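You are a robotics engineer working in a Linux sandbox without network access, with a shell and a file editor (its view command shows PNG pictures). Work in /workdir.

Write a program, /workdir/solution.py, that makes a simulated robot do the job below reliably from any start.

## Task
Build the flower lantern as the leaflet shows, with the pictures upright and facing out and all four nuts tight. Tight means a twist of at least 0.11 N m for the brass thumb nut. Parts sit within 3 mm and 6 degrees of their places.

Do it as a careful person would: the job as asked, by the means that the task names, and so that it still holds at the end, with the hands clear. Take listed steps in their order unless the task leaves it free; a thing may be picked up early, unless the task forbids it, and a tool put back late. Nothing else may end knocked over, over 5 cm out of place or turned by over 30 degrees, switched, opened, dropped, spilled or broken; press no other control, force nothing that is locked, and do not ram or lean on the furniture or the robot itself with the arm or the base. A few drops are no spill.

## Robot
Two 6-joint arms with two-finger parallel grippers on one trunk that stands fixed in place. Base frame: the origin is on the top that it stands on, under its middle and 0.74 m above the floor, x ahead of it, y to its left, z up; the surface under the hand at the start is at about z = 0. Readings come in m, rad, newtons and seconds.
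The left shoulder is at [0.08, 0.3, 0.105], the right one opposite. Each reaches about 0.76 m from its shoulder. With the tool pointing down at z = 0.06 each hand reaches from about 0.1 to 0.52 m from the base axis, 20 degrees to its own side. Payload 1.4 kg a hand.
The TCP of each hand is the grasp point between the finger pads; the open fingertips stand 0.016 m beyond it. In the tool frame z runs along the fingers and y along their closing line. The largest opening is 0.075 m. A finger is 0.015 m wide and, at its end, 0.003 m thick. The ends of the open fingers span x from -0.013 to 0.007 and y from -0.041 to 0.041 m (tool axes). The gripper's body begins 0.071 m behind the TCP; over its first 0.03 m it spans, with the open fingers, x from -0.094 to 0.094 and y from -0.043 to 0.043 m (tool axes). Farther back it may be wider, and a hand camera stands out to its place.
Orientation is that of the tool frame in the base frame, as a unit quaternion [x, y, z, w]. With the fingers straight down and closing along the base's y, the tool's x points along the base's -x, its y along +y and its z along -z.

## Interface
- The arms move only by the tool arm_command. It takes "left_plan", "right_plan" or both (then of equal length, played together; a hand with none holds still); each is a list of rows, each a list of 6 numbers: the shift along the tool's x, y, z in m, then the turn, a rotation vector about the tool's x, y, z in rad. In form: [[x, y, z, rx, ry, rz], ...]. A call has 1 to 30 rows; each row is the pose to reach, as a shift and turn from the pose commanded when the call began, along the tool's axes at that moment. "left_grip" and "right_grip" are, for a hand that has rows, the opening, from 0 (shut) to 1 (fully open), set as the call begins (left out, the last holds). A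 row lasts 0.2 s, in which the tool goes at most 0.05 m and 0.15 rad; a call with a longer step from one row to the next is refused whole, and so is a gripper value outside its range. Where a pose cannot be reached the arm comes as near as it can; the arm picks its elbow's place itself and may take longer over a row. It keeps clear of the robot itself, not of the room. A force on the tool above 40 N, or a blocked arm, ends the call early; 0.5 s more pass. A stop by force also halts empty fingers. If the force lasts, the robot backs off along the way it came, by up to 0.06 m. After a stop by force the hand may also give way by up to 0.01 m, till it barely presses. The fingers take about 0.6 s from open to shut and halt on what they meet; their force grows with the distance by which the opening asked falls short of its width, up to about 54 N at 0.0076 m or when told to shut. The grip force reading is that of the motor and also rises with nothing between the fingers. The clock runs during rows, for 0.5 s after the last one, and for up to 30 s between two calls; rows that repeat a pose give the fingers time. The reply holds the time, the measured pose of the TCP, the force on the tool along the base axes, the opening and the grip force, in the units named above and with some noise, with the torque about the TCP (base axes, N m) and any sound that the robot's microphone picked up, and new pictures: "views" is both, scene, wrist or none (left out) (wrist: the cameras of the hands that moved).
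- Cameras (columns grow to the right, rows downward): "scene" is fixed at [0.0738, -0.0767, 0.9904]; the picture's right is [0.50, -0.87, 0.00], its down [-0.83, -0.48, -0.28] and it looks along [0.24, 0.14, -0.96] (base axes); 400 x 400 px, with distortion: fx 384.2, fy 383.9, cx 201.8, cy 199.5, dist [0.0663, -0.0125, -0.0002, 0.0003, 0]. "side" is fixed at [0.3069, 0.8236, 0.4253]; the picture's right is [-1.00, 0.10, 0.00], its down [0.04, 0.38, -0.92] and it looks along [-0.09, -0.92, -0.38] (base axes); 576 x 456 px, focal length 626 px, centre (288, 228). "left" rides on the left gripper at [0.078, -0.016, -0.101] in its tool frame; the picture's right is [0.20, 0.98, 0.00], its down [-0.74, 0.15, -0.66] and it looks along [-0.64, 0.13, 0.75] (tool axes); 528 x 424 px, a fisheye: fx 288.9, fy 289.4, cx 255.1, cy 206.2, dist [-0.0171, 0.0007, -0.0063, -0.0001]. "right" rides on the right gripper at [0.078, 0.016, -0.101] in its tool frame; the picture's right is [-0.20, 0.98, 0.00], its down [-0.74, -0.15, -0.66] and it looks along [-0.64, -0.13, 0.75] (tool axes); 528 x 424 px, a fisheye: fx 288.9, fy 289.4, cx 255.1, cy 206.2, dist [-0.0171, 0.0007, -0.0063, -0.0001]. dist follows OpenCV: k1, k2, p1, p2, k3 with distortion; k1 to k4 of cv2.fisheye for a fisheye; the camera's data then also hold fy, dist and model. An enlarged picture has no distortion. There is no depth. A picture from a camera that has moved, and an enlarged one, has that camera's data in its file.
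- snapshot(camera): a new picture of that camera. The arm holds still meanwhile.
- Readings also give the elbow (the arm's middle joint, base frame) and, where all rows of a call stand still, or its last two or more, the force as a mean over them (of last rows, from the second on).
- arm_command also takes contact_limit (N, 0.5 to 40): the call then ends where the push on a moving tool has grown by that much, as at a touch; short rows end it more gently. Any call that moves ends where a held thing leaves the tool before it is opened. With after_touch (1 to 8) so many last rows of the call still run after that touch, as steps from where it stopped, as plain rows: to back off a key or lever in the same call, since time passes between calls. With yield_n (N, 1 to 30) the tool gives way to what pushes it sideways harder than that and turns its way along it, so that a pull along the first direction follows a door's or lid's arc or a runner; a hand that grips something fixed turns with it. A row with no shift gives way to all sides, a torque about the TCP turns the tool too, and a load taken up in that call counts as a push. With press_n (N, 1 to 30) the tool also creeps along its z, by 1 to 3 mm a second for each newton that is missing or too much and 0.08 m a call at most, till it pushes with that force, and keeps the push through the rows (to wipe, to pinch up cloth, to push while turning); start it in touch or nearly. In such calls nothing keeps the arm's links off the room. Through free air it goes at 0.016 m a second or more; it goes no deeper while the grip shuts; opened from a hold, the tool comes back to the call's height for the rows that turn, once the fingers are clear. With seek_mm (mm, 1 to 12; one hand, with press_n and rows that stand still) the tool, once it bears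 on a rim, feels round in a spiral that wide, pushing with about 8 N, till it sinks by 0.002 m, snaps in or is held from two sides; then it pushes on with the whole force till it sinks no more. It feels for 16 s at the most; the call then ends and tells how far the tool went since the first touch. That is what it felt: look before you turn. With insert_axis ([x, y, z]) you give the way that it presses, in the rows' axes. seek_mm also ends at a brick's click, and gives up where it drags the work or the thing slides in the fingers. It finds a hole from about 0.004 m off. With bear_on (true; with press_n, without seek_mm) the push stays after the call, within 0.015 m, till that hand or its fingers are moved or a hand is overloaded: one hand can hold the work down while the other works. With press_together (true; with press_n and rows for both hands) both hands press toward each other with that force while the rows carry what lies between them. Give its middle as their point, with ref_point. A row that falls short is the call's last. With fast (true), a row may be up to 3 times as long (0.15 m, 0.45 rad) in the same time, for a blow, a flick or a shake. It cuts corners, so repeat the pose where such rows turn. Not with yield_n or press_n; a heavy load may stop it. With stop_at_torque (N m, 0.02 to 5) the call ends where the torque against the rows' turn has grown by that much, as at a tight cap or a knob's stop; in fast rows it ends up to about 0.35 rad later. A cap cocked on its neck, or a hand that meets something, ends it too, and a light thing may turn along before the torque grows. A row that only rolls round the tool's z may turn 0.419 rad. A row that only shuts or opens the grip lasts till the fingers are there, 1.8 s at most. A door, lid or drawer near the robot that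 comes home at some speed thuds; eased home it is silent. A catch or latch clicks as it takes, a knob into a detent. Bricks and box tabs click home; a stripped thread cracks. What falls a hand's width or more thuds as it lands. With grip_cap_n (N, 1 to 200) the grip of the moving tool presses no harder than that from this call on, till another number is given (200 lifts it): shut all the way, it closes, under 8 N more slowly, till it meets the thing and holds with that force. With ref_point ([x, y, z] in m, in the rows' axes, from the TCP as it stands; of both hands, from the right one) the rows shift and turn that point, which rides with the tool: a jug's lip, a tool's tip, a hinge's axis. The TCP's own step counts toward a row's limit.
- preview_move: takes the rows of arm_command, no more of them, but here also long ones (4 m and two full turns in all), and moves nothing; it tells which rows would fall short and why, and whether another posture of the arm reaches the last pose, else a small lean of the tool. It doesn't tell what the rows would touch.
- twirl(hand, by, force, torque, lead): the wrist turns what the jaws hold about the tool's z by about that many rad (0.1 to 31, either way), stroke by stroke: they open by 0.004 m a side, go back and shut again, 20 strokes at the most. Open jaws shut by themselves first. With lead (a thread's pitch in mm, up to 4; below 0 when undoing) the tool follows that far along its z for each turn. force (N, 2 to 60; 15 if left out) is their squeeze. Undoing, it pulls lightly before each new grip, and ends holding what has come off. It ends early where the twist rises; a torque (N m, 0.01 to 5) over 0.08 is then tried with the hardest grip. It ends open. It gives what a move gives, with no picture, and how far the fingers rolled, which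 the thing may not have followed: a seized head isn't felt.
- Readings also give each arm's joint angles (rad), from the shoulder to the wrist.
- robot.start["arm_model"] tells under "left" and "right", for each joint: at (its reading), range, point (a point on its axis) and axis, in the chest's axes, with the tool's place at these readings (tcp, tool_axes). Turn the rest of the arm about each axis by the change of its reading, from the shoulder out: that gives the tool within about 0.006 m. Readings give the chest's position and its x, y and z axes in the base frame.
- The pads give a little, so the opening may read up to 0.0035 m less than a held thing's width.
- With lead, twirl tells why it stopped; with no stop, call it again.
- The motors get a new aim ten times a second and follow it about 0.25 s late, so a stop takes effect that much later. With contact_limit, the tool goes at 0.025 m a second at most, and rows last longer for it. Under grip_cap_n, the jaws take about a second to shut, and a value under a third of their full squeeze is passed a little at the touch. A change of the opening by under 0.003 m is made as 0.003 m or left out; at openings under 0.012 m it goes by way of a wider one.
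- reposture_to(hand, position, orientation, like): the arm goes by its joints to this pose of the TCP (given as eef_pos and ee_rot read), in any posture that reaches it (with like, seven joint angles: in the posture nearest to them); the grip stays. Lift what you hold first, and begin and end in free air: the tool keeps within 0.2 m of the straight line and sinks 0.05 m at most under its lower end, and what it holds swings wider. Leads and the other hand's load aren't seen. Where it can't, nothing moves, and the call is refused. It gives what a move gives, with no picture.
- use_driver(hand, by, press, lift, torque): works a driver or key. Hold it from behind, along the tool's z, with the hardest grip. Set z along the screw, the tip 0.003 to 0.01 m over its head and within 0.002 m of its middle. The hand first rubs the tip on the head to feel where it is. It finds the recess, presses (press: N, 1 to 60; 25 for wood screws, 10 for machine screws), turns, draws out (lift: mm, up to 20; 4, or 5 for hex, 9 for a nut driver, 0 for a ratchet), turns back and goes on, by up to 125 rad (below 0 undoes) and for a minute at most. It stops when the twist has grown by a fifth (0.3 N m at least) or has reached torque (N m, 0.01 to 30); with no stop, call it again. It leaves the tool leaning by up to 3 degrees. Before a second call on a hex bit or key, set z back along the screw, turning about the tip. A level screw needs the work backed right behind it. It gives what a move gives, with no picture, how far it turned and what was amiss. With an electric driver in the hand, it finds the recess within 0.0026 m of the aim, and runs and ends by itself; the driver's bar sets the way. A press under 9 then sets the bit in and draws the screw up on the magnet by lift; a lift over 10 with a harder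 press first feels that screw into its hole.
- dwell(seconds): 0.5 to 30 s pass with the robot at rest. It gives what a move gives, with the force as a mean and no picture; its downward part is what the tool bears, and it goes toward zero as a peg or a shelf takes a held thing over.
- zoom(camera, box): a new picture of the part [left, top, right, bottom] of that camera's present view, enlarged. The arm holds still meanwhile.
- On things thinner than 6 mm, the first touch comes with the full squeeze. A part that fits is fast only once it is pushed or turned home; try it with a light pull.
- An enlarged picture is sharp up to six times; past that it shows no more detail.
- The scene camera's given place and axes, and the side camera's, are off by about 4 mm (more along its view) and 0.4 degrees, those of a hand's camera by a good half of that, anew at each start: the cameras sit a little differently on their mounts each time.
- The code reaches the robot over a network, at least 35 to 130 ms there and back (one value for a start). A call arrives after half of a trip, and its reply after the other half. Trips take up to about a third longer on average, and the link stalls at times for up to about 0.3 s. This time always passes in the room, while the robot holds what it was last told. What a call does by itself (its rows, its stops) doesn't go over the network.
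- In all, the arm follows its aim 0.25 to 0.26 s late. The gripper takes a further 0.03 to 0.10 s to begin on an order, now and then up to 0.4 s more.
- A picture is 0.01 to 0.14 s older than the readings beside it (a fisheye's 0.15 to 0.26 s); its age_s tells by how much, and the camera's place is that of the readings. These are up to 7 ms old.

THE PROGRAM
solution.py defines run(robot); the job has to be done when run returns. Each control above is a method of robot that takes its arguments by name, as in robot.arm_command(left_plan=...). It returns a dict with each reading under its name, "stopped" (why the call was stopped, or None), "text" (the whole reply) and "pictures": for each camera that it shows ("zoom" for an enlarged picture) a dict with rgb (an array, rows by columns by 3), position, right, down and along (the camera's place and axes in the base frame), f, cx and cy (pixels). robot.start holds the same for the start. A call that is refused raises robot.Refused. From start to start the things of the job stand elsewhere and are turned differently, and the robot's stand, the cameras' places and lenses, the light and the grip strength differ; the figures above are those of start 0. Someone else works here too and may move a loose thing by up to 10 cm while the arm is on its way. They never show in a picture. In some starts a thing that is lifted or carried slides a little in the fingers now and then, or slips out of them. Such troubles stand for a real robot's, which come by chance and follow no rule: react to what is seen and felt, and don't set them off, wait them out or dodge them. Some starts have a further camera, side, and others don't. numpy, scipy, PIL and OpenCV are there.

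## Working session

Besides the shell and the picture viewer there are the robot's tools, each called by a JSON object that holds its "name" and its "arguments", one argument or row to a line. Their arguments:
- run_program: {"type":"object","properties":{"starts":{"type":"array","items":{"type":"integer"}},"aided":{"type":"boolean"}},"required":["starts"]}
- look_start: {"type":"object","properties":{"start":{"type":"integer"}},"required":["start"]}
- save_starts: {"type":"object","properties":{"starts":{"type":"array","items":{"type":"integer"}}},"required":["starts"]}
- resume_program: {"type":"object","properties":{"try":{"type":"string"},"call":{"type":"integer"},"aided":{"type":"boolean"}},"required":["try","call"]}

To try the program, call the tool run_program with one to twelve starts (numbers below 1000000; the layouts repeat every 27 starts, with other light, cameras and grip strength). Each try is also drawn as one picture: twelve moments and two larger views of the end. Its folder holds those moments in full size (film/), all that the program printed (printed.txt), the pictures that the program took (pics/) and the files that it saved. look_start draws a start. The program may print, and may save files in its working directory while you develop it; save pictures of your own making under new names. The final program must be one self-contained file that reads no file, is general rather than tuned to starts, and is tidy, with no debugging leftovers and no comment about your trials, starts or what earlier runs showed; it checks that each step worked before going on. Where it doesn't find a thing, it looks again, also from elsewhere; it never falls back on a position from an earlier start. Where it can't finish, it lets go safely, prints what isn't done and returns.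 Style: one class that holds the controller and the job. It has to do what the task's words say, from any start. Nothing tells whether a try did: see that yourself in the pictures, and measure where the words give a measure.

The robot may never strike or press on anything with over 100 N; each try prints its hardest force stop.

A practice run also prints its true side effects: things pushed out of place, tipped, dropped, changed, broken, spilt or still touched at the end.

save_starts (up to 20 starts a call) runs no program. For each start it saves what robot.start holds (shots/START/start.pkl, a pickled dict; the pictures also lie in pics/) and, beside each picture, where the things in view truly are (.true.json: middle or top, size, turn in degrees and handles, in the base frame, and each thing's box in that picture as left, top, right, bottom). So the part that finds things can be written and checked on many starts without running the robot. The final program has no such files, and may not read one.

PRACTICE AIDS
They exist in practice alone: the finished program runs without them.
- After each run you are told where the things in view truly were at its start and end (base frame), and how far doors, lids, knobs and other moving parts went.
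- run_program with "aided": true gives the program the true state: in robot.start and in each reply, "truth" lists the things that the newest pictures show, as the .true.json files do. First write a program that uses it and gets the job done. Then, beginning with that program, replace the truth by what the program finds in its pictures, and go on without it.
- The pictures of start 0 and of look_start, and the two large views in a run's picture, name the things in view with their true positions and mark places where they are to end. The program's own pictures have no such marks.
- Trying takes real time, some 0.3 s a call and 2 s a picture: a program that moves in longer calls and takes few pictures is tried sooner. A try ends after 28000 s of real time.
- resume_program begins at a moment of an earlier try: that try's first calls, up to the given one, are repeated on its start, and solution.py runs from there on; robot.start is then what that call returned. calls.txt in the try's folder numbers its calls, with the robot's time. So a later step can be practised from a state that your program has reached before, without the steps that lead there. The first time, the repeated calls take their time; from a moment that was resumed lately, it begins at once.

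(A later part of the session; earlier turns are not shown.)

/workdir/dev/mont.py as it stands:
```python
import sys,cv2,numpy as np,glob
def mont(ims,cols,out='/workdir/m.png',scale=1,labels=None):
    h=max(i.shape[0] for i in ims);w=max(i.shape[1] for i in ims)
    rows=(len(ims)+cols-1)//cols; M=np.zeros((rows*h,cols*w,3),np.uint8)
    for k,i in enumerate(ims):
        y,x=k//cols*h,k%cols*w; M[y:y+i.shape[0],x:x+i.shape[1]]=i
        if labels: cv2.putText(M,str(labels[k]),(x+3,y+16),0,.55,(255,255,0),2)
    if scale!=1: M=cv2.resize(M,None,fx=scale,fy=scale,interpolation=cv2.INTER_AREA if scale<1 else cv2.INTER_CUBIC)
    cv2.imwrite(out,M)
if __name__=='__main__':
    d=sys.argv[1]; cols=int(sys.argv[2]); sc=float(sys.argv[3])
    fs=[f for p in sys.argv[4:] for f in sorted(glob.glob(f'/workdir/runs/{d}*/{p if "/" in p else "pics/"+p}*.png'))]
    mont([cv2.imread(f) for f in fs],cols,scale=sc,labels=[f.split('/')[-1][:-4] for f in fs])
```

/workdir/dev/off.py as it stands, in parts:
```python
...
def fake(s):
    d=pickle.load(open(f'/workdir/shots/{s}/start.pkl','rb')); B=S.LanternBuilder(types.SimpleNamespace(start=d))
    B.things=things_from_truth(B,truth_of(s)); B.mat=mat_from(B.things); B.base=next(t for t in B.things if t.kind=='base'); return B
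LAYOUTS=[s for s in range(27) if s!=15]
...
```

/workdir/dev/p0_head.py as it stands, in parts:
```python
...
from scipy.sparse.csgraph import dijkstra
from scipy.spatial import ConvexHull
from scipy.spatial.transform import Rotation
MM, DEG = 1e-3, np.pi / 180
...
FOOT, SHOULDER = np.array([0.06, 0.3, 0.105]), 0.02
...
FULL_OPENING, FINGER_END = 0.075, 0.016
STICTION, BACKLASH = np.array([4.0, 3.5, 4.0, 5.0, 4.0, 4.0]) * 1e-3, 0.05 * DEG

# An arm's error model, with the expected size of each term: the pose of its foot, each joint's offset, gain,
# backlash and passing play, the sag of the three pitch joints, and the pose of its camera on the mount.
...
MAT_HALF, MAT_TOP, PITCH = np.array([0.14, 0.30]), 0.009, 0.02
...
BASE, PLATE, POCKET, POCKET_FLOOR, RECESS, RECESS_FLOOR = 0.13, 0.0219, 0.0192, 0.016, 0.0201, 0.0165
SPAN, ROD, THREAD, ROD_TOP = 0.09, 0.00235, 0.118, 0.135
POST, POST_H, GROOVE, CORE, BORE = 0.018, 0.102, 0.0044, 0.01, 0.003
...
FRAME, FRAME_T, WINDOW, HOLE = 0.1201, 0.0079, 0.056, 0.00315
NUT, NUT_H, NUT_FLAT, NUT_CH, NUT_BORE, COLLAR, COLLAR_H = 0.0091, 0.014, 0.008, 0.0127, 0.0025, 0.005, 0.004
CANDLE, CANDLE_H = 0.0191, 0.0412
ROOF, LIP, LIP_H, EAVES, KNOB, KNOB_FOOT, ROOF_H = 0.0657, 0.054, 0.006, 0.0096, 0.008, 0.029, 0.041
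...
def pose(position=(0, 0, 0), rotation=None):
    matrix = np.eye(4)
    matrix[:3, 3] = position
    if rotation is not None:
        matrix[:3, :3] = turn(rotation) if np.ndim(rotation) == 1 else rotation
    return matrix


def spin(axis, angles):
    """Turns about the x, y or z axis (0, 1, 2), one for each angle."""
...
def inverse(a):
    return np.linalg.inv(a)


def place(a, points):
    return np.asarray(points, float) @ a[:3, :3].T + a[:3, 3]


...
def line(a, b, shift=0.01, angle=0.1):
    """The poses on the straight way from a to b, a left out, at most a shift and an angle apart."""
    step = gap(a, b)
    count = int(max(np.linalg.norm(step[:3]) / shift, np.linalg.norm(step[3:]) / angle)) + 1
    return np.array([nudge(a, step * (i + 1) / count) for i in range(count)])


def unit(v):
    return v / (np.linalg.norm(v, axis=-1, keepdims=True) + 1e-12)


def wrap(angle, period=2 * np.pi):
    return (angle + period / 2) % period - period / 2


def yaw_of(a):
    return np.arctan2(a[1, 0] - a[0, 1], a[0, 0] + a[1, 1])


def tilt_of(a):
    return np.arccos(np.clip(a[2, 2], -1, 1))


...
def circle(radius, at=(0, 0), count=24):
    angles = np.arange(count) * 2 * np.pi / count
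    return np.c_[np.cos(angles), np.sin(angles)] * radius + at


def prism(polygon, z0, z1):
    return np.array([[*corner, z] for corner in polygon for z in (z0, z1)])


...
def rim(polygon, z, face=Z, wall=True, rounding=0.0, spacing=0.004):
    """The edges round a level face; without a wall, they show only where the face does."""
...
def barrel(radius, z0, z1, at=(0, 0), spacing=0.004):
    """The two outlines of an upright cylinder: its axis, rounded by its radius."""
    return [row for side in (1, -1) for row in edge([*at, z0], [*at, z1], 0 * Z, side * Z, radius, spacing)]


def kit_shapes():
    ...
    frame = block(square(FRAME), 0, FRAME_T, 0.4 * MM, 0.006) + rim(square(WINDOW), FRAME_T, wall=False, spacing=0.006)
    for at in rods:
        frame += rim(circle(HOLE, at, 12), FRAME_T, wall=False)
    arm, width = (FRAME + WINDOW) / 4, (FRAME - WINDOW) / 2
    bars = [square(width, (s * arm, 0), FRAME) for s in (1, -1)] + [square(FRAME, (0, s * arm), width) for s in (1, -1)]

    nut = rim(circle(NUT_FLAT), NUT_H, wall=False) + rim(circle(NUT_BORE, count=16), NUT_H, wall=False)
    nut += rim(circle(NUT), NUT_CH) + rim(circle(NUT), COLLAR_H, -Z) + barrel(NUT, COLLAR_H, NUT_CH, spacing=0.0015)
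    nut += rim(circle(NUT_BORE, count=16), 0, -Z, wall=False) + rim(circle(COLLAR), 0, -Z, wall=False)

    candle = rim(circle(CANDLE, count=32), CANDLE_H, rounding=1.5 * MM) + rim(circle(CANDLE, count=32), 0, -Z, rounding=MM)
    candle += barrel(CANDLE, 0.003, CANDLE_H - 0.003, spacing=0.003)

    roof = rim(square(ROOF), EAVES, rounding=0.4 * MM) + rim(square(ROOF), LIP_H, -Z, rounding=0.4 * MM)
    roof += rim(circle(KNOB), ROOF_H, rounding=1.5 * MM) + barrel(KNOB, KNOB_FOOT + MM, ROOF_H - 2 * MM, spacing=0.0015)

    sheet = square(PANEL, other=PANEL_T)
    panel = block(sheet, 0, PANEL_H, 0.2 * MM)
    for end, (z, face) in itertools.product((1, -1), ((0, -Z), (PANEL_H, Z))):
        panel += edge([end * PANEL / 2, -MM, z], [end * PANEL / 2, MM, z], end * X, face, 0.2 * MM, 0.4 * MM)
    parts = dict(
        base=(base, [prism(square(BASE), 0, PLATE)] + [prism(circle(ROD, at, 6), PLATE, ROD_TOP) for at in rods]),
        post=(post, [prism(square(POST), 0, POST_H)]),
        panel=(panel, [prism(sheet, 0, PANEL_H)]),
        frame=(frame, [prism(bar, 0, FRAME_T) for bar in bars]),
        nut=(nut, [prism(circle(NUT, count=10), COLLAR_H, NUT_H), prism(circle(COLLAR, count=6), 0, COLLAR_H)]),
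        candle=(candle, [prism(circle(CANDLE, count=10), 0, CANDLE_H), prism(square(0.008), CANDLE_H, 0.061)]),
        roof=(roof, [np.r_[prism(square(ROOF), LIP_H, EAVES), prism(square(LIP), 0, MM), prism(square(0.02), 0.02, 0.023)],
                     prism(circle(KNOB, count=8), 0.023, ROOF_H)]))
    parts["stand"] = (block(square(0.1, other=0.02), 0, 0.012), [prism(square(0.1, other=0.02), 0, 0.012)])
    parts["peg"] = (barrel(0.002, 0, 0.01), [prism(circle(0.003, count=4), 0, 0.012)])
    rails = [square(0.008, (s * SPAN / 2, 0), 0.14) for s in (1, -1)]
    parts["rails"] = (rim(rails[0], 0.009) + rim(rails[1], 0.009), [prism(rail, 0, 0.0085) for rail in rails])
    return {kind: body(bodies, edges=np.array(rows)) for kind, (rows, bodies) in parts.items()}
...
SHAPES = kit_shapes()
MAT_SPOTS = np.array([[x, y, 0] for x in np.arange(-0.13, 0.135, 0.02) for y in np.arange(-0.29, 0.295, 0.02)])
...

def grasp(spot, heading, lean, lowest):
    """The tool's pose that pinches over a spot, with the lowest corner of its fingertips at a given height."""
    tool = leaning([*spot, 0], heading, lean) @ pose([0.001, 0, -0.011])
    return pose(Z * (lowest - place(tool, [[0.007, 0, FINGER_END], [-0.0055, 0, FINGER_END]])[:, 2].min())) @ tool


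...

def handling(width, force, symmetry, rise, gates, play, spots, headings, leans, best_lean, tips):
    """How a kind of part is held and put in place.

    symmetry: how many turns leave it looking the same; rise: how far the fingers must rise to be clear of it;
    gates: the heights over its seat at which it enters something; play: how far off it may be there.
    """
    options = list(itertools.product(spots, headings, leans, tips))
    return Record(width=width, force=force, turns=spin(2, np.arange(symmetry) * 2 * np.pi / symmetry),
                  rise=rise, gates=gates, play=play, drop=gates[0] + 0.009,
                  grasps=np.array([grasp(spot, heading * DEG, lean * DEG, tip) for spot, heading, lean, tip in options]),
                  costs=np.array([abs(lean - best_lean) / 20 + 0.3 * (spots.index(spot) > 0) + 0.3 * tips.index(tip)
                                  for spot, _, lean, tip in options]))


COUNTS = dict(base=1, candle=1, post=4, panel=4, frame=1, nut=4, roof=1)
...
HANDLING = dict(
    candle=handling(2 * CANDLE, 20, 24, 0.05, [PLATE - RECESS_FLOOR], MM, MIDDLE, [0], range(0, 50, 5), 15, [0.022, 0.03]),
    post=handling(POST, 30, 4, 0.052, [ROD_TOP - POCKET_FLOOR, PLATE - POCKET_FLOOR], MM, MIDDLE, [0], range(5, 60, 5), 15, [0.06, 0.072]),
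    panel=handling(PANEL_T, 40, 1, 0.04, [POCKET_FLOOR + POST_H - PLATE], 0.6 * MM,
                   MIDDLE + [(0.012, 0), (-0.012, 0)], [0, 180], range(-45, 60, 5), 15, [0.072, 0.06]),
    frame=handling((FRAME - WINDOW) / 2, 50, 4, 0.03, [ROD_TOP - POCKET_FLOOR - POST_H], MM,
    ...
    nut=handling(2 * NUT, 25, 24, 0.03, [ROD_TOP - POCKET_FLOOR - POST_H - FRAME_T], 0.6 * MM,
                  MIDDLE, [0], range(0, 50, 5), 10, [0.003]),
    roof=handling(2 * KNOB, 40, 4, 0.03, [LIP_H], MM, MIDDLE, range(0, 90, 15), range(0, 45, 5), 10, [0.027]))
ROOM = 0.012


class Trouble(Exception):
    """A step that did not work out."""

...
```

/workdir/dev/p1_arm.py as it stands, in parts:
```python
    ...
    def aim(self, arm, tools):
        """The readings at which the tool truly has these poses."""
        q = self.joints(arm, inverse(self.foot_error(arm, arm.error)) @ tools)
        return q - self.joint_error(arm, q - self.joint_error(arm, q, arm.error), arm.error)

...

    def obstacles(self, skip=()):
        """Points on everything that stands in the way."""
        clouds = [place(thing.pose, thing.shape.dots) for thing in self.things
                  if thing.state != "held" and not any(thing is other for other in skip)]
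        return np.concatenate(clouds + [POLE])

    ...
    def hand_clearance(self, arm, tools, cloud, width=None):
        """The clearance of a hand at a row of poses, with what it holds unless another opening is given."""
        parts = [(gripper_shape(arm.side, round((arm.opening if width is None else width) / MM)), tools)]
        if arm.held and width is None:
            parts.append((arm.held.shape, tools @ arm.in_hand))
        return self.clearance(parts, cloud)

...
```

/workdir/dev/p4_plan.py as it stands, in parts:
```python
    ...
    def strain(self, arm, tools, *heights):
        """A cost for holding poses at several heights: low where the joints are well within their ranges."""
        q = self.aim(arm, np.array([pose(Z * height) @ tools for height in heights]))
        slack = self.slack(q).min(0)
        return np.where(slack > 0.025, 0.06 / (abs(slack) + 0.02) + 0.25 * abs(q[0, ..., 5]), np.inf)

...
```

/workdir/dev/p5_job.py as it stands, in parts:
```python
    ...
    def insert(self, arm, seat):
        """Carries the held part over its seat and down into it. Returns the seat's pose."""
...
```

{"name": "resume_program", "arguments": {
  "try": "021_start8",
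  "call": 310,
  "aided": true
}}

```text
start 8: the program ran to its end; ended at 397 s after 31 calls; force stops 0; side effects: lantern nut1 is still touched; picture: runs/022_start8/film.png
truly, at the start (base frame, m): lantern base middle [0.367, -0.249, 0.077], turned -93.0 degrees; battery candle middle [0.36, -0.505, 0.04], turned 123.0 degrees; grooved corner post middle [0.271, -0.12, 0.06], turned -91.0 degrees; grooved corner post middle [0.335, -0.121, 0.06], turned -91.0 degrees; grooved corner post middle [0.399, -0.122, 0.06], turned -91.0 degrees; grooved corner post middle [0.463, -0.123, 0.06], turned -91.0 degrees; flower panel middle [0.275, -0.02, 0.056], turned -91.0 degrees; flower panel middle [0.339, -0.021, 0.056], turned -91.0 degrees; flower panel middle [0.403, -0.022, 0.056], turned -91.0 degrees; flower panel middle [0.467, -0.023, 0.056], turned -91.0 degrees; lantern top frame middle [0.453, -0.398, 0.022], turned -95.0 degrees; lantern roof middle [0.257, -0.57, 0.027], turned 24.0 degrees; brass thumb nut middle [0.477, -0.299, 0.016], turned -75.0 degrees; brass thumb nut middle [0.328, -0.435, 0.016], turned -109.0 degrees; brass thumb nut middle [0.285, -0.352, 0.016], turned 59.0 degrees; brass thumb nut middle [0.227, -0.447, 0.016], turned -155.0 degrees
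truly, at the end (base frame, m): lantern base middle [0.275, -0.242, 0.077], turned -170.0 degrees; battery candle middle [0.276, -0.243, 0.056], turned 112.0 degrees; grooved corner post middle [0.223, -0.205, 0.077], turned -170.0 degrees; grooved corner post middle [0.238, -0.295, 0.077], turned -170.0 degrees; grooved corner post middle [0.328, -0.28, 0.076], turned -170.0 degrees; grooved corner post middle [0.313, -0.19, 0.076], turned -170.0 degrees; flower panel middle [0.277, -0.02, 0.056], turned -91.0 degrees; flower panel middle [0.341, -0.021, 0.056], turned -91.0 degrees; flower panel middle [0.405, -0.022, 0.056], turned -91.0 degrees; flower panel middle [0.469, -0.023, 0.056], turned -91.0 degrees; lantern top frame middle [0.275, -0.241, 0.132], turned -171.0 degrees; lantern roof middle [0.257, -0.571, 0.027], turned 23.0 degrees; brass thumb nut middle [0.313, -0.19, 0.142], turned -99.0 degrees; brass thumb nut middle [0.328, -0.435, 0.016], turned -109.0 degrees; brass thumb nut middle [0.279, -0.355, 0.016], turned 73.0 degrees; brass thumb nut middle [0.227, -0.447, 0.016], turned -155.0 degrees
[310 0s 0r] [ 324.06 -196.59  134.99]
[313 381s 9r] 0 [-0.02  0.63 -0.72]mm [ 0.14  0.19  0.04]deg lagT 0.002 F [  0.4   0.1  11. ] T 0.07 [-136.0, -44.0]
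[315 382s 13r] 7 [-0.25  1.19 -0.85]mm [ 0.11  0.06  2.69]deg lagT 0.207 F [ 0.8 -0.4 11. ] T 0.21 [-136.0, -49.0]
[317 384s 17r] 14 [-0.1   0.66 -0.79]mm [ 0.09  0.01  2.95]deg lagT 0.236 F [ 1.3 -0.4 11.6] T 0.32 [-136.0, -55.0]
[319 384s 21r] 21 [ 0.03  0.43 -0.8 ]mm [ 0.15  0.07  3.21]deg lagT 0.265 F [ 0.  -0.9  9.1] T 0.34 [-136.0, -60.0]
[321 386s 25r] 28 [ 0.28  0.48 -1.16]mm [-0.13  0.23  3.02]deg lagT 0.244 F [-0.2 -1.2  9.3] T 0.25 [-136.0, -61.0]
[323 387s 30r] 35 [ 0.54  0.53 -1.42]mm [-0.    0.12  2.16]deg lagT 0.179 F [ 1.1 -0.7 10.1] T 0.17 [-136.0, -61.0]
[325 388s 34r] 42 [ 0.66  0.34 -2.08]mm [-0.03  0.19  1.2 ]deg lagT 0.106 F [-0.5  0.8 10.3] T 0.12 [-136.0, -62.0]
[327 389s 38r] 49 [ 1.15  0.35 -2.34]mm [ 0.16  0.16  0.63]deg lagT 0.07 F [-0.2 -0.5  9.9] T -0.01 [-136.0, -62.0]
[329 390s 43r] 56 [ 1.89 -0.06 -2.67]mm [-0.35 -0.2   1.79]deg lagT 0.155 F [ 0.5 -0.2 10.1] T 0.18 [-136.0, -62.0]
[331 391s 48r] 63 [ 0.29 -0.05 -2.51]mm [-0.53  0.28  2.54]deg lagT 0.208 F [ 0.1 -1.7 10. ] T 0.19 [-140.0, -66.0]
[333 392s 53r] 70 [-1.24  0.39 -2.61]mm [-0.67  0.51  1.92]deg lagT 0.143 F [-0.7 -0.4  9.9] T 0.17 [-145.0, -73.0]
[335 393s 59r] 77 [-4.11  0.56 -2.41]mm [-0.24  1.14  2.03]deg lagT 0.159 F [-1.2 -0.1  9.2] T 0.18 [-151.0, -79.0]
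[337 394s 64r] 84 [-6.08  1.44 -2.33]mm [-0.03  1.64  2.64]deg lagT 0.202 F [ 0.4  0.2  9. ] T 0.24 [-157.0, -86.0]
[339 395s 70r] 91 [-8.26  2.57 -2.62]mm [ 0.13  1.87  2.38]deg lagT 0.164 F [-1.7 -0.4  9.4] T 0.23 [-164.0, -93.0]
[341 396s 76r] 98 [-9.47  3.72 -2.42]mm [ 0.34  2.32  2.38]deg lagT 0.158 F [-0.4  0.2 11.5] T 0.27 [-170.0, -99.0]
```

```bash
cd /workdir/dev
cat > t10.py <<'E'
from off import *
for s in (3,8,1,9):
    B=fake(s); B.arms['left'].anchored=B.arms['right'].anchored=True
    how=HANDLING['panel']; panels=sorted([t for t in B.things if t.kind=='panel'],key=lambda t:t.pose[0,3])
    name='left' if B.mat[1,3]>0 else 'right'; arm=B.arms[name]; foot=FOOT*[1,arm.side,1]; d=(B.base.pose[:3,3]-foot)*[1,1,0]; az=np.arctan2(d[1],d[0])
    print(s,'r',np.linalg.norm(d).round(3),'az',(az/DEG).round(), 'mat',B.mat[:2,3])
    for p in (panels[0],panels[3]):
        take=B.strain(arm,p.pose@how.grasps,0,how.rise)+how.costs
        for r in (.24,.28,.32,.36):
            row=''
            for a in range(0,360,15):
                seat=pose([*(foot[:2]+unit(d)[:2]*r),MAT_TOP],Z*(az+a*DEG+np.pi/2))@pose([0,-SPAN/2,PLATE])
                c=(take+B.strain(arm,seat@how.grasps,how.drop,0)).min()
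                row+=f'{c:4.1f}' if c<9.9 else '   .'
            print(' ',p.pose[:2,3],r,row)
E
python3 t10.py
```

```text
3 r 0.324 az -38.0 mat [0.32 0.1 ]
  [0.22 0.33] 0.24    .   . 3.8 2.6 2.1 1.8 1.7 1.7 1.9 2.3 3.3   .   .   .   . 3.0 2.5 2.3 2.3 2.5 2.8 4.2 5.1   .
  [0.22 0.33] 0.28    .   . 3.7 2.6 2.1 1.8 1.7 1.6 1.8 2.1 2.9   .   .   . 4.9 2.8 2.4 2.2 2.3 2.4 2.8 4.0 4.8   .
  [0.22 0.33] 0.32    .   . 4.4 2.7 2.1 1.9 1.7 1.7 1.8 2.1 2.9   .   .   . 4.3 2.8 2.4 2.3 2.3 2.6   . 4.5 4.8   .
  [0.22 0.33] 0.36    .   . 4.5 3.2 2.5 2.0 1.8 1.8 1.9 2.2 2.9   .   .   . 4.1 3.8 2.7 2.5 2.7   .   . 5.3 5.2   .
  [0.41 0.33] 0.24    .   . 3.7 2.6 2.2 1.9 1.8 1.8 2.0 2.3 3.4   .   .   .   . 3.0 2.4 2.2 2.2 2.3 2.7 3.3 5.5   .
  [0.41 0.33] 0.28    .   . 3.6 2.6 2.1 1.9 1.7 1.7 1.9 2.2 3.0   .   .   . 3.6 2.7 2.3 2.1 2.1 2.3 2.7 3.4 5.2   .
  [0.41 0.33] 0.32    .   . 3.8 2.6 2.2 2.0 1.8 1.8 1.9 2.2 2.8   .   .   . 3.6 2.7 2.3 2.2 2.2 2.5 3.0 5.0 5.2   .
  [0.41 0.33] 0.36    .   . 4.4 3.0 2.4 2.0 1.9 1.9 2.0 2.2 2.8   .   .   . 4.5 3.0 2.5 2.4 2.6 2.9 3.6   . 5.6   .
8 r 0.311 az 9.0 mat [ 0.37 -0.25]
  [ 0.27 -0.02] 0.24    .   . 2.9 1.8 1.4 1.1 1.0 1.0 1.2 1.6 2.6   .   .   .   .   .   .   .   .   .   .   .   .   .
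  [ 0.27 -0.02] 0.28    .   . 2.7 1.7 1.3 1.1 1.0 0.9 1.1 1.4 2.2   .   .   .   .   .   .   .   .   .   .   .   .   .
  [ 0.27 -0.02] 0.32    .   . 2.7 1.7 1.3 1.1 1.0 0.9 1.1 1.3 2.0   .   .   .   .   .   .   .   .   .   .   .   .   .
  [ 0.27 -0.02] 0.36    .   . 2.8 1.8 1.4 1.2 1.0 1.0 1.1 1.4 2.0   .   .   .   .   .   .   .   .   .   .   .   .   .
  [ 0.46 -0.02] 0.24    .   . 3.1 2.2 2.0 1.9 1.8 1.8 1.9 2.1 3.0   .   .   .   .   .   .   .   .   .   .   .   .   .
  [ 0.46 -0.02] 0.28    .   . 2.9 2.1 1.9 1.8 1.8 1.7 1.8 2.0 2.6   .   .   .   .   .   .   .   .   .   .   .   .   .
  [ 0.46 -0.02] 0.32    .   . 2.8 2.1 1.9 1.8 1.7 1.7 1.8 2.0 2.4   .   .   .   .   .   .   .   .   .   .   .   .   .
  [ 0.46 -0.02] 0.36    .   . 2.9 2.1 1.9 1.8 1.7 1.7 1.8 1.9 2.3   .   .   .   .   .   .   .   .   .   .   .   .   .
1 r 0.38 az 9.0 mat [ 0.37 -0.25]
  [ 0.27 -0.03] 0.24    .   . 2.9 1.8 1.4 1.1 1.0 1.0 1.2 1.6 2.6   .   .   .   .   .   .   .   .   .   .   .   .   .
  [ 0.27 -0.03] 0.28    .   . 2.7 1.7 1.3 1.1 1.0 0.9 1.1 1.4 2.2   .   .   .   .   .   .   .   .   .   .   .   .   .
  [ 0.27 -0.03] 0.32    .   . 2.7 1.7 1.3 1.1 1.0 0.9 1.1 1.4 2.0   .   .   .   .   .   .   .   .   .   .   .   .   .
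  [ 0.27 -0.03] 0.36    .   . 2.8 1.8 1.4 1.2 1.0 1.0 1.1 1.4 2.0   .   .   .   .   .   .   .   .   .   .   .   .   .
  [ 0.46 -0.03] 0.24    .   . 3.1 2.2 2.0 1.9 1.8 1.8 1.9 2.1 3.0   .   .   .   .   .   .   .   .   .   .   .   .   .
  [ 0.46 -0.03] 0.28    .   . 2.9 2.1 1.9 1.8 1.8 1.7 1.8 2.0 2.6   .   .   .   .   .   .   .   .   .   .   .   .   .
  [ 0.46 -0.03] 0.32    .   . 2.8 2.1 1.9 1.8 1.7 1.7 1.8 2.0 2.4   .   .   .   .   .   .   .   .   .   .   .   .   .
  [ 0.46 -0.03] 0.36    .   . 2.9 2.1 1.9 1.8 1.7 1.7 1.8 2.0 2.3   .   .   .   .   .   .   .   .   .   .   .   .   .
9 r 0.387 az 7.0 mat [ 0.37 -0.24]
  [ 0.27 -0.02] 0.24    .   . 2.9 1.8 1.4 1.1 1.0 1.0 1.2 1.6 2.6   .   .   .   .   .   .   .   .   .   .   .   .   .
  [ 0.27 -0.02] 0.28    .   . 2.7 1.7 1.3 1.1 1.0 0.9 1.1 1.4 2.2   .   .   .   .   .   .   .   .   .   .   .   .   .
  [ 0.27 -0.02] 0.32    .   . 2.7 1.7 1.3 1.1 1.0 0.9 1.1 1.4 2.0   .   .   .   .   .   .   .   .   .   .   .   .   .
  [ 0.27 -0.02] 0.36    .   . 2.8 1.8 1.4 1.2 1.0 1.0 1.1 1.4 2.0   .   .   .   .   .   .   .   .   .   .   .   .   .
  [ 0.47 -0.02] 0.24    .   . 3.2 2.3 2.1 2.0 1.9 1.8 2.0 2.2 3.1   .   .   .   .   .   .   .   .   .   .   .   .   .
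  [ 0.47 -0.02] 0.28    .   . 2.9 2.2 2.0 1.9 1.8 1.8 1.9 2.1 2.6   .   .   .   .   .   .   .   .   .   .   .   .   .
  [ 0.47 -0.02] 0.32    .   . 2.8 2.2 2.0 1.9 1.8 1.8 1.9 2.1 2.4   .   .   .   .   .   .   .   .   .   .   .   .   .
  [ 0.47 -0.02] 0.36    .   . 2.9 2.2 2.0 1.9 1.8 1.8 1.9 2.0 2.3   .   .   .   .   .   .   .   .   .   .   .   .   .
```

```bash
cd /workdir/dev; python3 - <<'E'
s=open('p0_head.py').read()
s=s.replace('''STICTION, BACKLASH = np.array([4.0, 3.5, 4.0, 5.0, 4.0, 4.0]) * 1e-3, 0.05 * DEG
''','''STICTION, BACKLASH = np.array([4.0, 3.5, 4.0, 5.0, 4.0, 4.0]) * 1e-3, 0.05 * DEG
STIFFNESS = np.array([80.0, 80.0, 75.0, 12.0, 7.0, 5.0])
''')
s=s.replace('''CANDLE, CANDLE_H =''','''THREAD_PITCH, NUT_START = 0.0008, 0.005
CANDLE, CANDLE_H =''')
s=s.replace('''rim(circle(COLLAR), 0, -Z, wall=False)
''','''rim(circle(COLLAR), 0, -Z) + barrel(COLLAR, 0, COLLAR_H, spacing=0.0015)
''')
s=s.replace('''leans, best_lean, tips):''','''leans, best_lean, tips, rest=0.0):''')
s=s.replace('''play: how far off it may be there.
''','''play: how far off it may be there;
    rest: how high over its seat it comes to rest by itself.
''')
s=s.replace("drop=gates[0] + 0.009,","drop=gates[0] + 0.009, rest=rest,")
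s=s.replace('''MIDDLE, [0], range(0, 50, 5), 10, [0.003]),''','''MIDDLE, [0], range(-20, 50, 5), 10, [0.003], NUT_START),''')
s=s.replace('''ROOM = 0.012
''','''ROOM = 0.012

# A nut is tight from 0.11 N m. The twist felt at the wrist also holds the friction of wrist and thread.
TWIST_AIM, TWIST_ENOUGH = 0.235, 0.185
''')
open('p0_head.py','w').write(s)
E
cat > p4_plan.py <<'E'

    # ------------------------------------------------------------------ planning

    def loose(self, kind):
        return [thing for thing in self.things if thing.kind == kind and thing.state == "loose"]

    def placed(self, kind=None):
        return [thing for thing in self.things if thing.state == "placed" and kind in (None, thing.kind)]

    def free_seats(self, kind):
        """Where the missing parts of a kind belong, in the frame of the lantern's base."""
        top = POCKET_FLOOR + POST_H
        first = dict(candle=pose(Z * RECESS_FLOOR), post=pose([SPAN / 2, SPAN / 2, POCKET_FLOOR]),
                     panel=pose([0, -SPAN / 2, PLATE]), frame=pose(Z * top),
                     nut=pose([SPAN / 2, SPAN / 2, top + FRAME_T]), roof=pose(Z * (top + FRAME_T - LIP_H)))[kind]
        return np.array([seat for seat in spin(2, np.arange(COUNTS[kind]) * np.pi / 2) @ first
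                         if all(np.linalg.norm((seat - part.seat)[:3, 3]) > 0.01 for part in self.placed(kind))])

    def free_spots(self, thing):
        """Some places on the mat with the most room for setting a thing down."""
        spots = place(self.mat, MAT_SPOTS[(abs(MAT_SPOTS[:, :2]) < MAT_HALF - 0.025).all(1)])
        cloud = self.obstacles([thing])
        room = np.minimum(KDTree(cloud[:, :2]).query(spots[:, :2])[0], 0.06)
        far = np.linalg.norm(spots - self.base.pose[:3, 3], axis=1)
        return np.array([pose(spot) for spot in spots[np.argsort(0.1 * far + 0.1 * spots[:, 0] - room)[:30:2]]])

    def strain(self, arm, tools, *heights):
        """A cost for holding poses at several heights: low where the joints are well within their ranges."""
        q = self.aim(arm, np.array([pose(Z * height) @ tools for height in heights]))
        slack = self.slack(q).min(0)
        return np.where(slack > 0.025, 0.06 / (abs(slack) + 0.02) + 0.25 * abs(q[0, ..., 5]), np.inf)

    def crowding(self, arm, tool, height, cloud, width):
        """A cost for how near an open hand comes to things as it rises from a pose."""
        room = self.hand_clearance(arm, np.r_[[tool], line(tool, pose(Z * height) @ tool, 0.012)], cloud, width)
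        return max(0.0, 0.006 / room - 0.75) if room > 0.002 else np.inf

    def plan(self, thing, starts, ends, drop, grasps, costs, end_costs=0.0):
        """The best way to bring a thing from one of some like poses to one of some others; or None."""
        how, options = HANDLING[thing.kind], []
        for arm in self.arms.values():
            take = self.strain(arm, starts @ grasps[:, None], 0, how.rise)
            give = self.strain(arm, ends @ grasps[:, None], drop, 0) + end_costs
            total = costs[:, None, None] + take[:, :, None] + give[:, None] + 0.7 * (not arm.anchored)
            options += [(total[g, s, e], arm.name, g, s, e) for g, s, e in np.argwhere(np.isfinite(total))]
        cloud, best = self.obstacles([thing]), None

        @functools.lru_cache(maxsize=None)
        def crowding(name, g, index, giving):
            tool = (ends if giving else starts)[index] @ grasps[g]
            return self.crowding(self.arms[name], tool, drop if giving else how.rise, cloud, how.width + ROOM)

        for cost, name, g, s, e in sorted(options):
            if best and cost >= best.cost:
                break
            for index, giving in ((s, False), (e, True)):
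                cost += crowding(name, g, index, giving) if np.isfinite(cost) else 0
            if cost < (best.cost if best else np.inf):
                best = Record(cost=cost, thing=thing, arm=self.arms[name], grasp=grasps[g], start=starts[s], end=ends[e])
        return best

    def plan_upright(self, thing, goals, drop):
        """The best way to bring a thing that stands upright to one of some poses; or None."""
        how = HANDLING[thing.kind]
        ends = (goals[:, None] @ how.turns).reshape(-1, 4, 4)
        return self.plan(thing, thing.pose @ how.turns, ends, drop, how.grasps, how.costs)

    def plan_seating(self, thing):
        return self.plan_upright(thing, self.base.pose @ self.free_seats(thing.kind), HANDLING[thing.kind].drop)

    def plan_tipping(self, nut):
        """The best way to tip a nut a quarter turn toward upright, or else to lay it where that can be done; or None.

        The hand leans one way as it takes the nut and the other way as it lets go; the nut falls the last degrees.
        """
        def lying(tilt, height=0.0):
            at = spin(1, tilt)
            return pose(Z * (height - place(at, nut.shape.corners)[:, 2].min())) @ at @ pose(-Z * NUT_MIDDLE) @ pose(
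                at[2, :3] * NUT_MIDDLE * at[2, 2])

        def grasps(tilt, leans):
            return inverse(lying(tilt)) @ np.array([grasp((0.0025 * (lean < -20), 0), heading * DEG, lean * DEG, 0.002)
                                                    for heading, lean in leans])

        tipping, turns = [(0, -38), (180, 45)], HANDLING["nut"].turns
        tilt = np.pi if tilt_of(nut.pose) > 135 * DEG else np.pi / 2
        floor = pose([*place(nut.pose, Z * NUT_MIDDLE)[:2], self.floor(nut.pose[:3, 3])])
        starts = floor @ (turns if tilt == np.pi else spin(2, [np.arctan2(nut.pose[1, 2], nut.pose[0, 2])])) @ lying(tilt)
        spots = (self.free_spots(nut)[:, None] @ turns).reshape(-1, 4, 4)
        next_time = np.min([self.strain(arm, spots @ lying(np.pi / 2) @ held, 0, 0.03)
                            for arm in self.arms.values() for held in grasps(np.pi / 2, tipping)], axis=0)
        level = list(itertools.product((0, 180), range(-20, 35, 10)))
        return (self.plan(nut, starts, spots @ lying(tilt - 83 * DEG, 0.002), 0.03, grasps(tilt, tipping), np.zeros(2),
                          next_time if tilt == np.pi else 0.0)
                or self.plan(nut, starts, spots @ lying(tilt, 0.001), 0.03, grasps(tilt, level), np.zeros(len(level)), next_time))

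    def plan_steering(self, panel):
        """How best to turn the lantern, by a panel that is in it, so that its empty sides suit another panel; or None."""
        how, middle = HANDLING["panel"], self.base.pose[:3, 3]
        cloud = self.obstacles([self.base] + self.placed())
        centres = middle + np.array(list(itertools.product(*[np.arange(-8, 9) * 0.005] * 2, [0])))
        room = np.minimum(KDTree(cloud[:, :2]).query(centres[:, :2])[0],
                          (MAT_HALF + 0.015 - abs(place(inverse(self.mat), centres)[:, :2])).min(1))
        centre = centres[np.argmax(np.minimum(room, BASE * 0.78) - 0.1 * np.linalg.norm(centres - middle, axis=1))]
        steps = np.arange(-20, 21)
        bases = pose(centre) @ spin(2, steps * 10 * DEG) @ pose(-middle) @ self.base.pose
        seats = bases[:, None] @ self.free_seats("panel")
        costs = [(self.strain(arm, seats[:, :, None] @ how.grasps, how.drop, 0) + how.costs
                  + self.strain(arm, panel.pose @ how.grasps, 0, how.rise)).min(2) for arm in self.arms.values()]
        costs = np.min(costs, axis=0)
        costs = np.minimum(costs, costs.min() + 3).sum(1) + 0.02 * abs(steps)
        best, cloud = None, self.obstacles()
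        for handle, arm, heading, lean in itertools.product(self.placed("panel"), self.arms.values(), (0, 180), range(0, 25, 5)):
            held = grasp((0, 0), heading * DEG, lean * DEG, 0.078)
            tools = bases @ handle.on_base @ held
            strain = self.strain(arm, tools, 0, 0.02)
            worst = np.r_[np.maximum.accumulate(strain[20::-1])[:0:-1], np.maximum.accumulate(strain[20:])]
            total = costs + 0.3 * worst + 2.0 * (not arm.anchored)
            end = int(np.argmin(total))
            if total[end] < (best.cost if best else np.inf):
                way = np.arange(min(end, 20), max(end, 20) + 1)[::1 if end > 20 else -1]
                if np.isfinite(self.crowding(arm, handle.pose @ held, 0.02, self.obstacles([handle]), how.width + ROOM)):
                    best = Record(cost=total[end], thing=handle, arm=arm, grasp=held, bases=bases[way])
        return best

    def plan_stroke(self, arm, axis):
        """The longest clockwise turn of the tool round a nut on its rod that the arm can make, as a row of poses."""
        radial, best = axis - FOOT * [1, arm.side, 1], []
        headings = np.arctan2(radial[1], radial[0]) + np.arange(120, -121, -5) * DEG
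        for lean in range(0, 34, 3):
            tools = pose(axis) @ spin(2, headings) @ grasp((0, 0), 0, lean * DEG, 0.0045)
            runs, count = ndimage.label(self.slack(self.aim(arm, tools)) > 0.035)
            best = max([best] + [tools[runs == run + 1] for run in range(count)], key=len)
        return best
E
python3 - <<'E'
s=open('/workdir/dev/p4_plan.py').read()
s=s.replace('''            at = spin(1, tilt)
            return pose(Z * (height - place(at, nut.shape.corners)[:, 2].min())) @ at @ pose(-Z * NUT_MIDDLE) @ pose(
                at[2, :3] * NUT_MIDDLE * at[2, 2])
''','''            return pose(Z * height) @ resting("nut", tilt)
''')
open('/workdir/dev/p4_plan.py','w').write(s)
s=open('/workdir/dev/p0_head.py').read()
s=s.replace("from scipy.spatial import ConvexHull","from scipy.spatial import ConvexHull, KDTree")
s=s.replace("THREAD_PITCH, NUT_START = 0.0008, 0.005","NUT_MIDDLE, NUT_START, THREAD_PITCH = 0.0084, 0.005, 0.0008")
s=s.replace('''def grasp(spot''','''def resting(kind, tilt):
    """A part's pose when it is tilted about its y axis and rests on the level z = 0, its bulk over the origin."""
    corners = SHAPES[kind].corners
    at = spin(1, tilt) @ pose(-Z * (NUT_MIDDLE if kind == "nut" else corners[:, 2].mean()))
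    return pose(-Z * place(at, corners)[:, 2].min()) @ at


def grasp(spot''')
s=s.replace("prism(circle(NUT, count=10), COLLAR_H, NUT_H), prism(circle(COLLAR, count=6), 0, COLLAR_H)","prism(circle(NUT, count=12), COLLAR_H, NUT_H), prism(circle(COLLAR, count=8), 0, COLLAR_H)")
open('/workdir/dev/p0_head.py','w').write(s)
s=open('/workdir/dev/p1_arm.py').read()
s=s.replace('''    def obstacles(self''','''    def floor(self, points):
        """The height of the mat, or of the bare top, under some points."""
        return MAT_TOP * (abs(place(inverse(self.mat), points)[..., :2]) < MAT_HALF).all(-1)

    def obstacles(self''')
open('/workdir/dev/p1_arm.py','w').write(s)
E
cat > t8.py <<'E'
from off import *
def lean(G): return round(np.arctan2(-G[2,0],-G[2,2])/DEG)
def put(B,t,p):
    t.pose=p.end; t.state='placed'; t.on_base=t.seat=inverse(B.base.pose)@p.end
for s in ([int(a) for a in sys.argv[1:]] or LAYOUTS):
    B=fake(s); t0=time.time(); B.arms['left'].anchored=B.arms['right'].anchored=True; line_=''
    for kind in ('candle','post','panel','frame','nut','roof'):
        line_+=f' {kind[:4]}:'
        for t in sorted(B.loose(kind),key=lambda t:t.pose[0,3]):
            for k in range(4):
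                if tilt_of(t.pose)>1:
                    p=B.plan_tipping(t)
                    if not p: line_+='NOTIP '; break
                    line_+=f'tip{p.arm.name[0]}{tilt_of(p.end)/DEG:.0f}/{p.cost:.1f} '; 
                    t.pose=pose([*place(p.end,Z*NUT_MIDDLE)[:2],MAT_TOP],Z*np.arctan2(-p.end[0,1],p.end[1,1]))@resting('nut',round(tilt_of(p.end)/np.pi*2)*np.pi/2)
            p=B.plan_seating(t)
            if kind=='panel' and (not p or p.cost>3.5) and B.placed('panel'):
                q=B.plan_steering(t)
                if q:
                    line_+=f'[{wrap(yaw_of(q.bases[-1])-yaw_of(B.base.pose))/DEG:.0f},{np.linalg.norm((q.bases[-1]-B.base.pose)[:3,3])*1e3:.0f}mm] '
                    B.base.pose=q.bases[-1]
                    for o in B.placed(): o.pose=B.base.pose@o.on_base
                    p=B.plan_seating(t)
            if p: line_+=f'{p.arm.name[0]}{lean(p.grasp)}/{p.cost:.1f}'; put(B,t,p)
            else: line_+=f'XX{t.pose[:2,3]}'; put(B,t,types.SimpleNamespace(end=B.base.pose@B.free_seats(kind)[0]))
            if kind=='nut': line_+='('+','.join(str(5*len(B.plan_stroke(a,t.pose[:3,3]+Z*.005))-5) for a in B.arms.values())+')'
            line_+=' '
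    print(f'{s:2d}',line_[line_.index('pane'):],round(time.time()-t0,1),flush=True)
E
python3 t8.py
```

```text
 0 pane:l20/2.0 l20/2.4 l25/2.7 l30/3.2  fram:l10/1.2  nut:l10/2.3(240,90) l15/2.5(160,140) l15/2.6(160,-5) XX[0.44 0.08](140,110)  roof:l15/0.8  2.3
 1 pane:r25/1.0 [90,16mm] r20/1.1 [130,0mm] r25/1.6 r35/2.1  fram:r10/1.1  nut:r10/2.3(-5,240) r10/2.4(-5,150) r45/3.7(-5,150) r20/2.7(-5,140)  roof:r15/0.8  1.8
 2 pane:l25/2.0 l20/1.9 [70,0mm] l20/1.8 XX[0.46 0.28]  fram:r25/1.5  nut:l10/2.1(170,140) tipr97/1.6 tipl7/1.4 l10/2.6(160,70) l20/2.7(140,140) l20/3.1(140,70)  roof:l20/1.0  2.9
 3 pane:l20/2.0 l20/2.4 l20/2.5 l30/3.1  fram:l10/1.1  nut:l10/2.3(190,40) l45/3.9(240,140) l10/2.3(240,110) l20/3.6(150,120)  roof:l15/0.7  2.5
 4 pane:l20/2.2 l20/2.1 l20/2.3 [140,16mm] l15/2.0  fram:l10/1.0  nut:l10/2.1(240,50) l10/2.3(240,130) l10/2.5(240,60) l10/2.5(210,140)  roof:l10/0.8  3.1
 5 pane:l20/2.0 l20/2.4 l20/2.5 l30/3.1  fram:l15/1.5  nut:l10/2.3(190,40) r40/3.5(150,120) l10/2.3(240,110) r15/2.8(240,140)  roof:l15/0.9  2.8
 6 pane:l20/1.9 l25/2.7 [50,10mm] l20/2.0 [-110,0mm] XX[0.45 0.32]  fram:l10/1.4  nut:l10/2.4(210,90) l20/2.5(150,-5) l20/2.7(130,-5) l20/2.7(140,110)  roof:l20/0.9  2.5
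 7 pane:l20/2.0 l20/2.5 [60,35mm] l20/1.7 l15/2.3  fram:l10/1.0  nut:l10/2.2(240,-5) l10/2.2(240,120) l20/2.6(150,-5) XX[0.42 0.03](150,120)  roof:l15/0.8  2.2
 8 pane:r20/1.1 [-60,14mm] r20/1.0 [-150,0mm] r25/1.6 r35/2.1  fram:r5/1.0  nut:r10/2.3(-5,240) r10/2.3(-5,240) r10/2.3(-5,240) r20/2.5(-5,150)  roof:r10/0.7  2.5
 9 pane:r25/1.2 [-50,20mm] r25/1.2 [-90,0mm] r25/1.4 [-100,0mm] r35/1.8  fram:r15/1.2  nut:r10/2.1(-5,240) r10/2.4(-5,160) r45/3.5(-5,150) XX[ 0.47 -0.17](-5,140)  roof:r15/0.8  1.7
10 pane:r20/1.0 [-70,5mm] r20/1.0 [-140,0mm] r25/1.7 r35/2.0  fram:r5/0.9  nut:tipr97/1.8 tipl90/2.0 tipl90/2.0 tipl90/2.0 XX[ 0.25 -0.17](-5,240) r10/2.3(-5,240) r10/2.3(-5,240) r45/3.8(-5,150)  roof:r10/0.6  3.2
11 pane:r25/1.2 l45/2.3 [-140,5mm] r30/2.1 l45/2.4  fram:r10/0.8  nut:r10/2.4(90,240) r10/2.4(-5,240) r15/2.7(110,150) XX[ 0.48 -0.12](-5,150)  roof:r15/0.7  2.1
12 pane:l20/1.9 l20/2.5 l20/2.5 l25/2.8  fram:l5/1.1  nut:l10/2.2(240,50) l10/2.2(240,140) l10/2.5(240,100) r20/2.7(160,130)  roof:l15/0.7  3.1
13 pane:r25/1.4 r30/2.2 [-140,5mm] r25/1.2 [-80,0mm] r30/3.0  fram:r10/1.0  nut:r10/2.2(-5,240) r10/2.4(-5,170) r15/2.9(-5,150) r20/2.8(-5,140)  roof:r15/0.8  2.0
14 pane:r25/1.1 [-60,16mm] r25/1.2 [-90,0mm] r25/1.4 [-100,0mm] r35/2.7  fram:r15/1.2  nut:r10/2.1(-5,240) r10/2.4(-5,160) r15/2.7(-5,150) r45/4.4(-5,140)  roof:r15/0.8  2.0
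16 pane:r20/1.0 [-130,7mm] r25/1.5 r25/2.1 [-130,0mm] r35/2.0  fram:r5/0.9  nut:r10/2.1(-5,240) r10/2.4(-5,240) r-10/4.0(-5,160) r10/2.9(-5,150)  roof:r15/0.7  2.1
17 pane:l20/2.4 l20/2.1 l25/2.2 [130,0mm] l20/1.8  fram:l5/1.4  nut:l10/2.0(240,40) l10/2.3(240,130) l15/2.5(150,20) l20/2.6(150,130)  roof:l15/0.8  2.7
18 pane:l20/1.5 l20/2.0 [70,0mm] l20/1.8 XX[0.46 0.33]  fram:l15/1.2  nut:l10/2.1(240,30) tipr97/1.6 tipl7/1.5 r35/3.2(150,140) l20/2.6(150,60) l10/2.5(240,130)  roof:l15/0.8  2.9
19 pane:l20/1.9 l20/2.2 l30/2.8 XX[0.46 0.33]  fram:l15/1.3  nut:l10/2.3(240,90) l15/2.6(160,130) l10/2.4(160,-5) r40/3.6(140,90)  roof:r30/1.4  2.3
20 pane:l20/1.8 l25/2.6 l20/3.3 XX[0.46 0.33]  fram:r25/3.9  nut:l10/2.3(240,80) tipr97/1.6 tipl7/1.4 l15/2.7(160,130) l20/2.5(140,100) l20/2.7(150,-5)  roof:l15/0.8  2.8
21 pane:r20/1.0 [-70,11mm] r20/1.0 [-140,0mm] r25/1.7 r35/2.1  fram:r5/0.9  nut:r10/2.3(-5,240) r10/2.3(-5,240) r10/2.3(-5,240) r10/3.3(-5,150)  roof:r10/0.6  2.8
22 pane:r25/1.0 l45/2.2 [140,0mm] r30/1.8 r45/2.6  fram:r10/1.0  nut:r10/2.5(-5,240) tipr7/1.7 r20/2.5(-5,140) r15/2.5(110,150) r15/2.5(-5,150)  roof:r15/0.9  2.7
23 pane:r20/1.1 [-110,0mm] r25/1.4 r25/2.2 [-130,0mm] r35/1.9  fram:r5/0.8  nut:r10/2.1(-5,240) r10/2.3(-5,240) r45/4.0(-5,160) r10/2.6(-5,150)  roof:r10/0.7  2.2
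24 pane:r25/1.3 l45/2.4 [-130,22mm] r35/2.0 l45/2.5  fram:r10/0.9  nut:r10/2.2(90,240) r20/2.6(-5,200) r45/4.0(-5,140) r15/2.8(120,150)  roof:r15/0.7  2.0
25 pane:l20/2.0 l15/1.9 [-70,0mm] l20/1.6 l15/2.4  fram:l5/1.0  nut:l10/2.2(240,90) l10/2.2(240,140) r15/2.6(230,150) l20/2.6(220,110)  roof:l10/0.7  2.9
26 pane:r20/1.1 [-70,5mm] r20/1.0 [-90,0mm] r25/1.2 [-80,0mm] r35/1.8  fram:r10/0.8  nut:r10/2.1(-5,240) r10/2.4(-5,240) r10/2.5(-5,150) r20/2.8(-5,150)  roof:r15/0.8  2.2
```

```bash
cd /workdir/dev; cat > t11.py <<'E'
from off import *
def lean(G): return round(np.arctan2(-G[2,0],-G[2,2])/DEG)
for s in (2,6,19):
    B=fake(s); how=HANDLING['panel']; p=max(B.loose('panel'),key=lambda t:t.pose[0,3]); arm=B.arms['left']
    B.things=[t for t in B.things if t.kind not in('panel','post') or t is p]
    st=B.strain(arm,p.pose@how.grasps,0,how.rise); cloud=B.obstacles([p])
    print(s,p.pose[:3,3],B.mat[:3,3],yaw_of(B.mat)/DEG)
    for g in np.flatnonzero(np.isfinite(st))[:60:2]:
        print('  ',lean(how.grasps[g]),how.grasps[g][:3,3]*1e3,np.sign(how.grasps[g][0,0]),st[g].round(1),round(B.hand_clearance(arm,(p.pose@how.grasps[g])[None],cloud,how.width+ROOM)*1e3,1))
    break
E
python3 t11.py; python3 - <<'E'
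import sys; sys.path.insert(0,'/workdir/dev')
import cv2,glob
from mont import mont
S=[0,2,6,7,9,11,19,10,22,13,24,20]
mont([cv2.imread(sorted(glob.glob(f'/workdir/shots/{s}/pics/*scene.png'))[0]) for s in S],4,labels=S)
E
```

```text
2 [0.46 0.28 0.01] [0.37 0.05 0.01] 0.0
```

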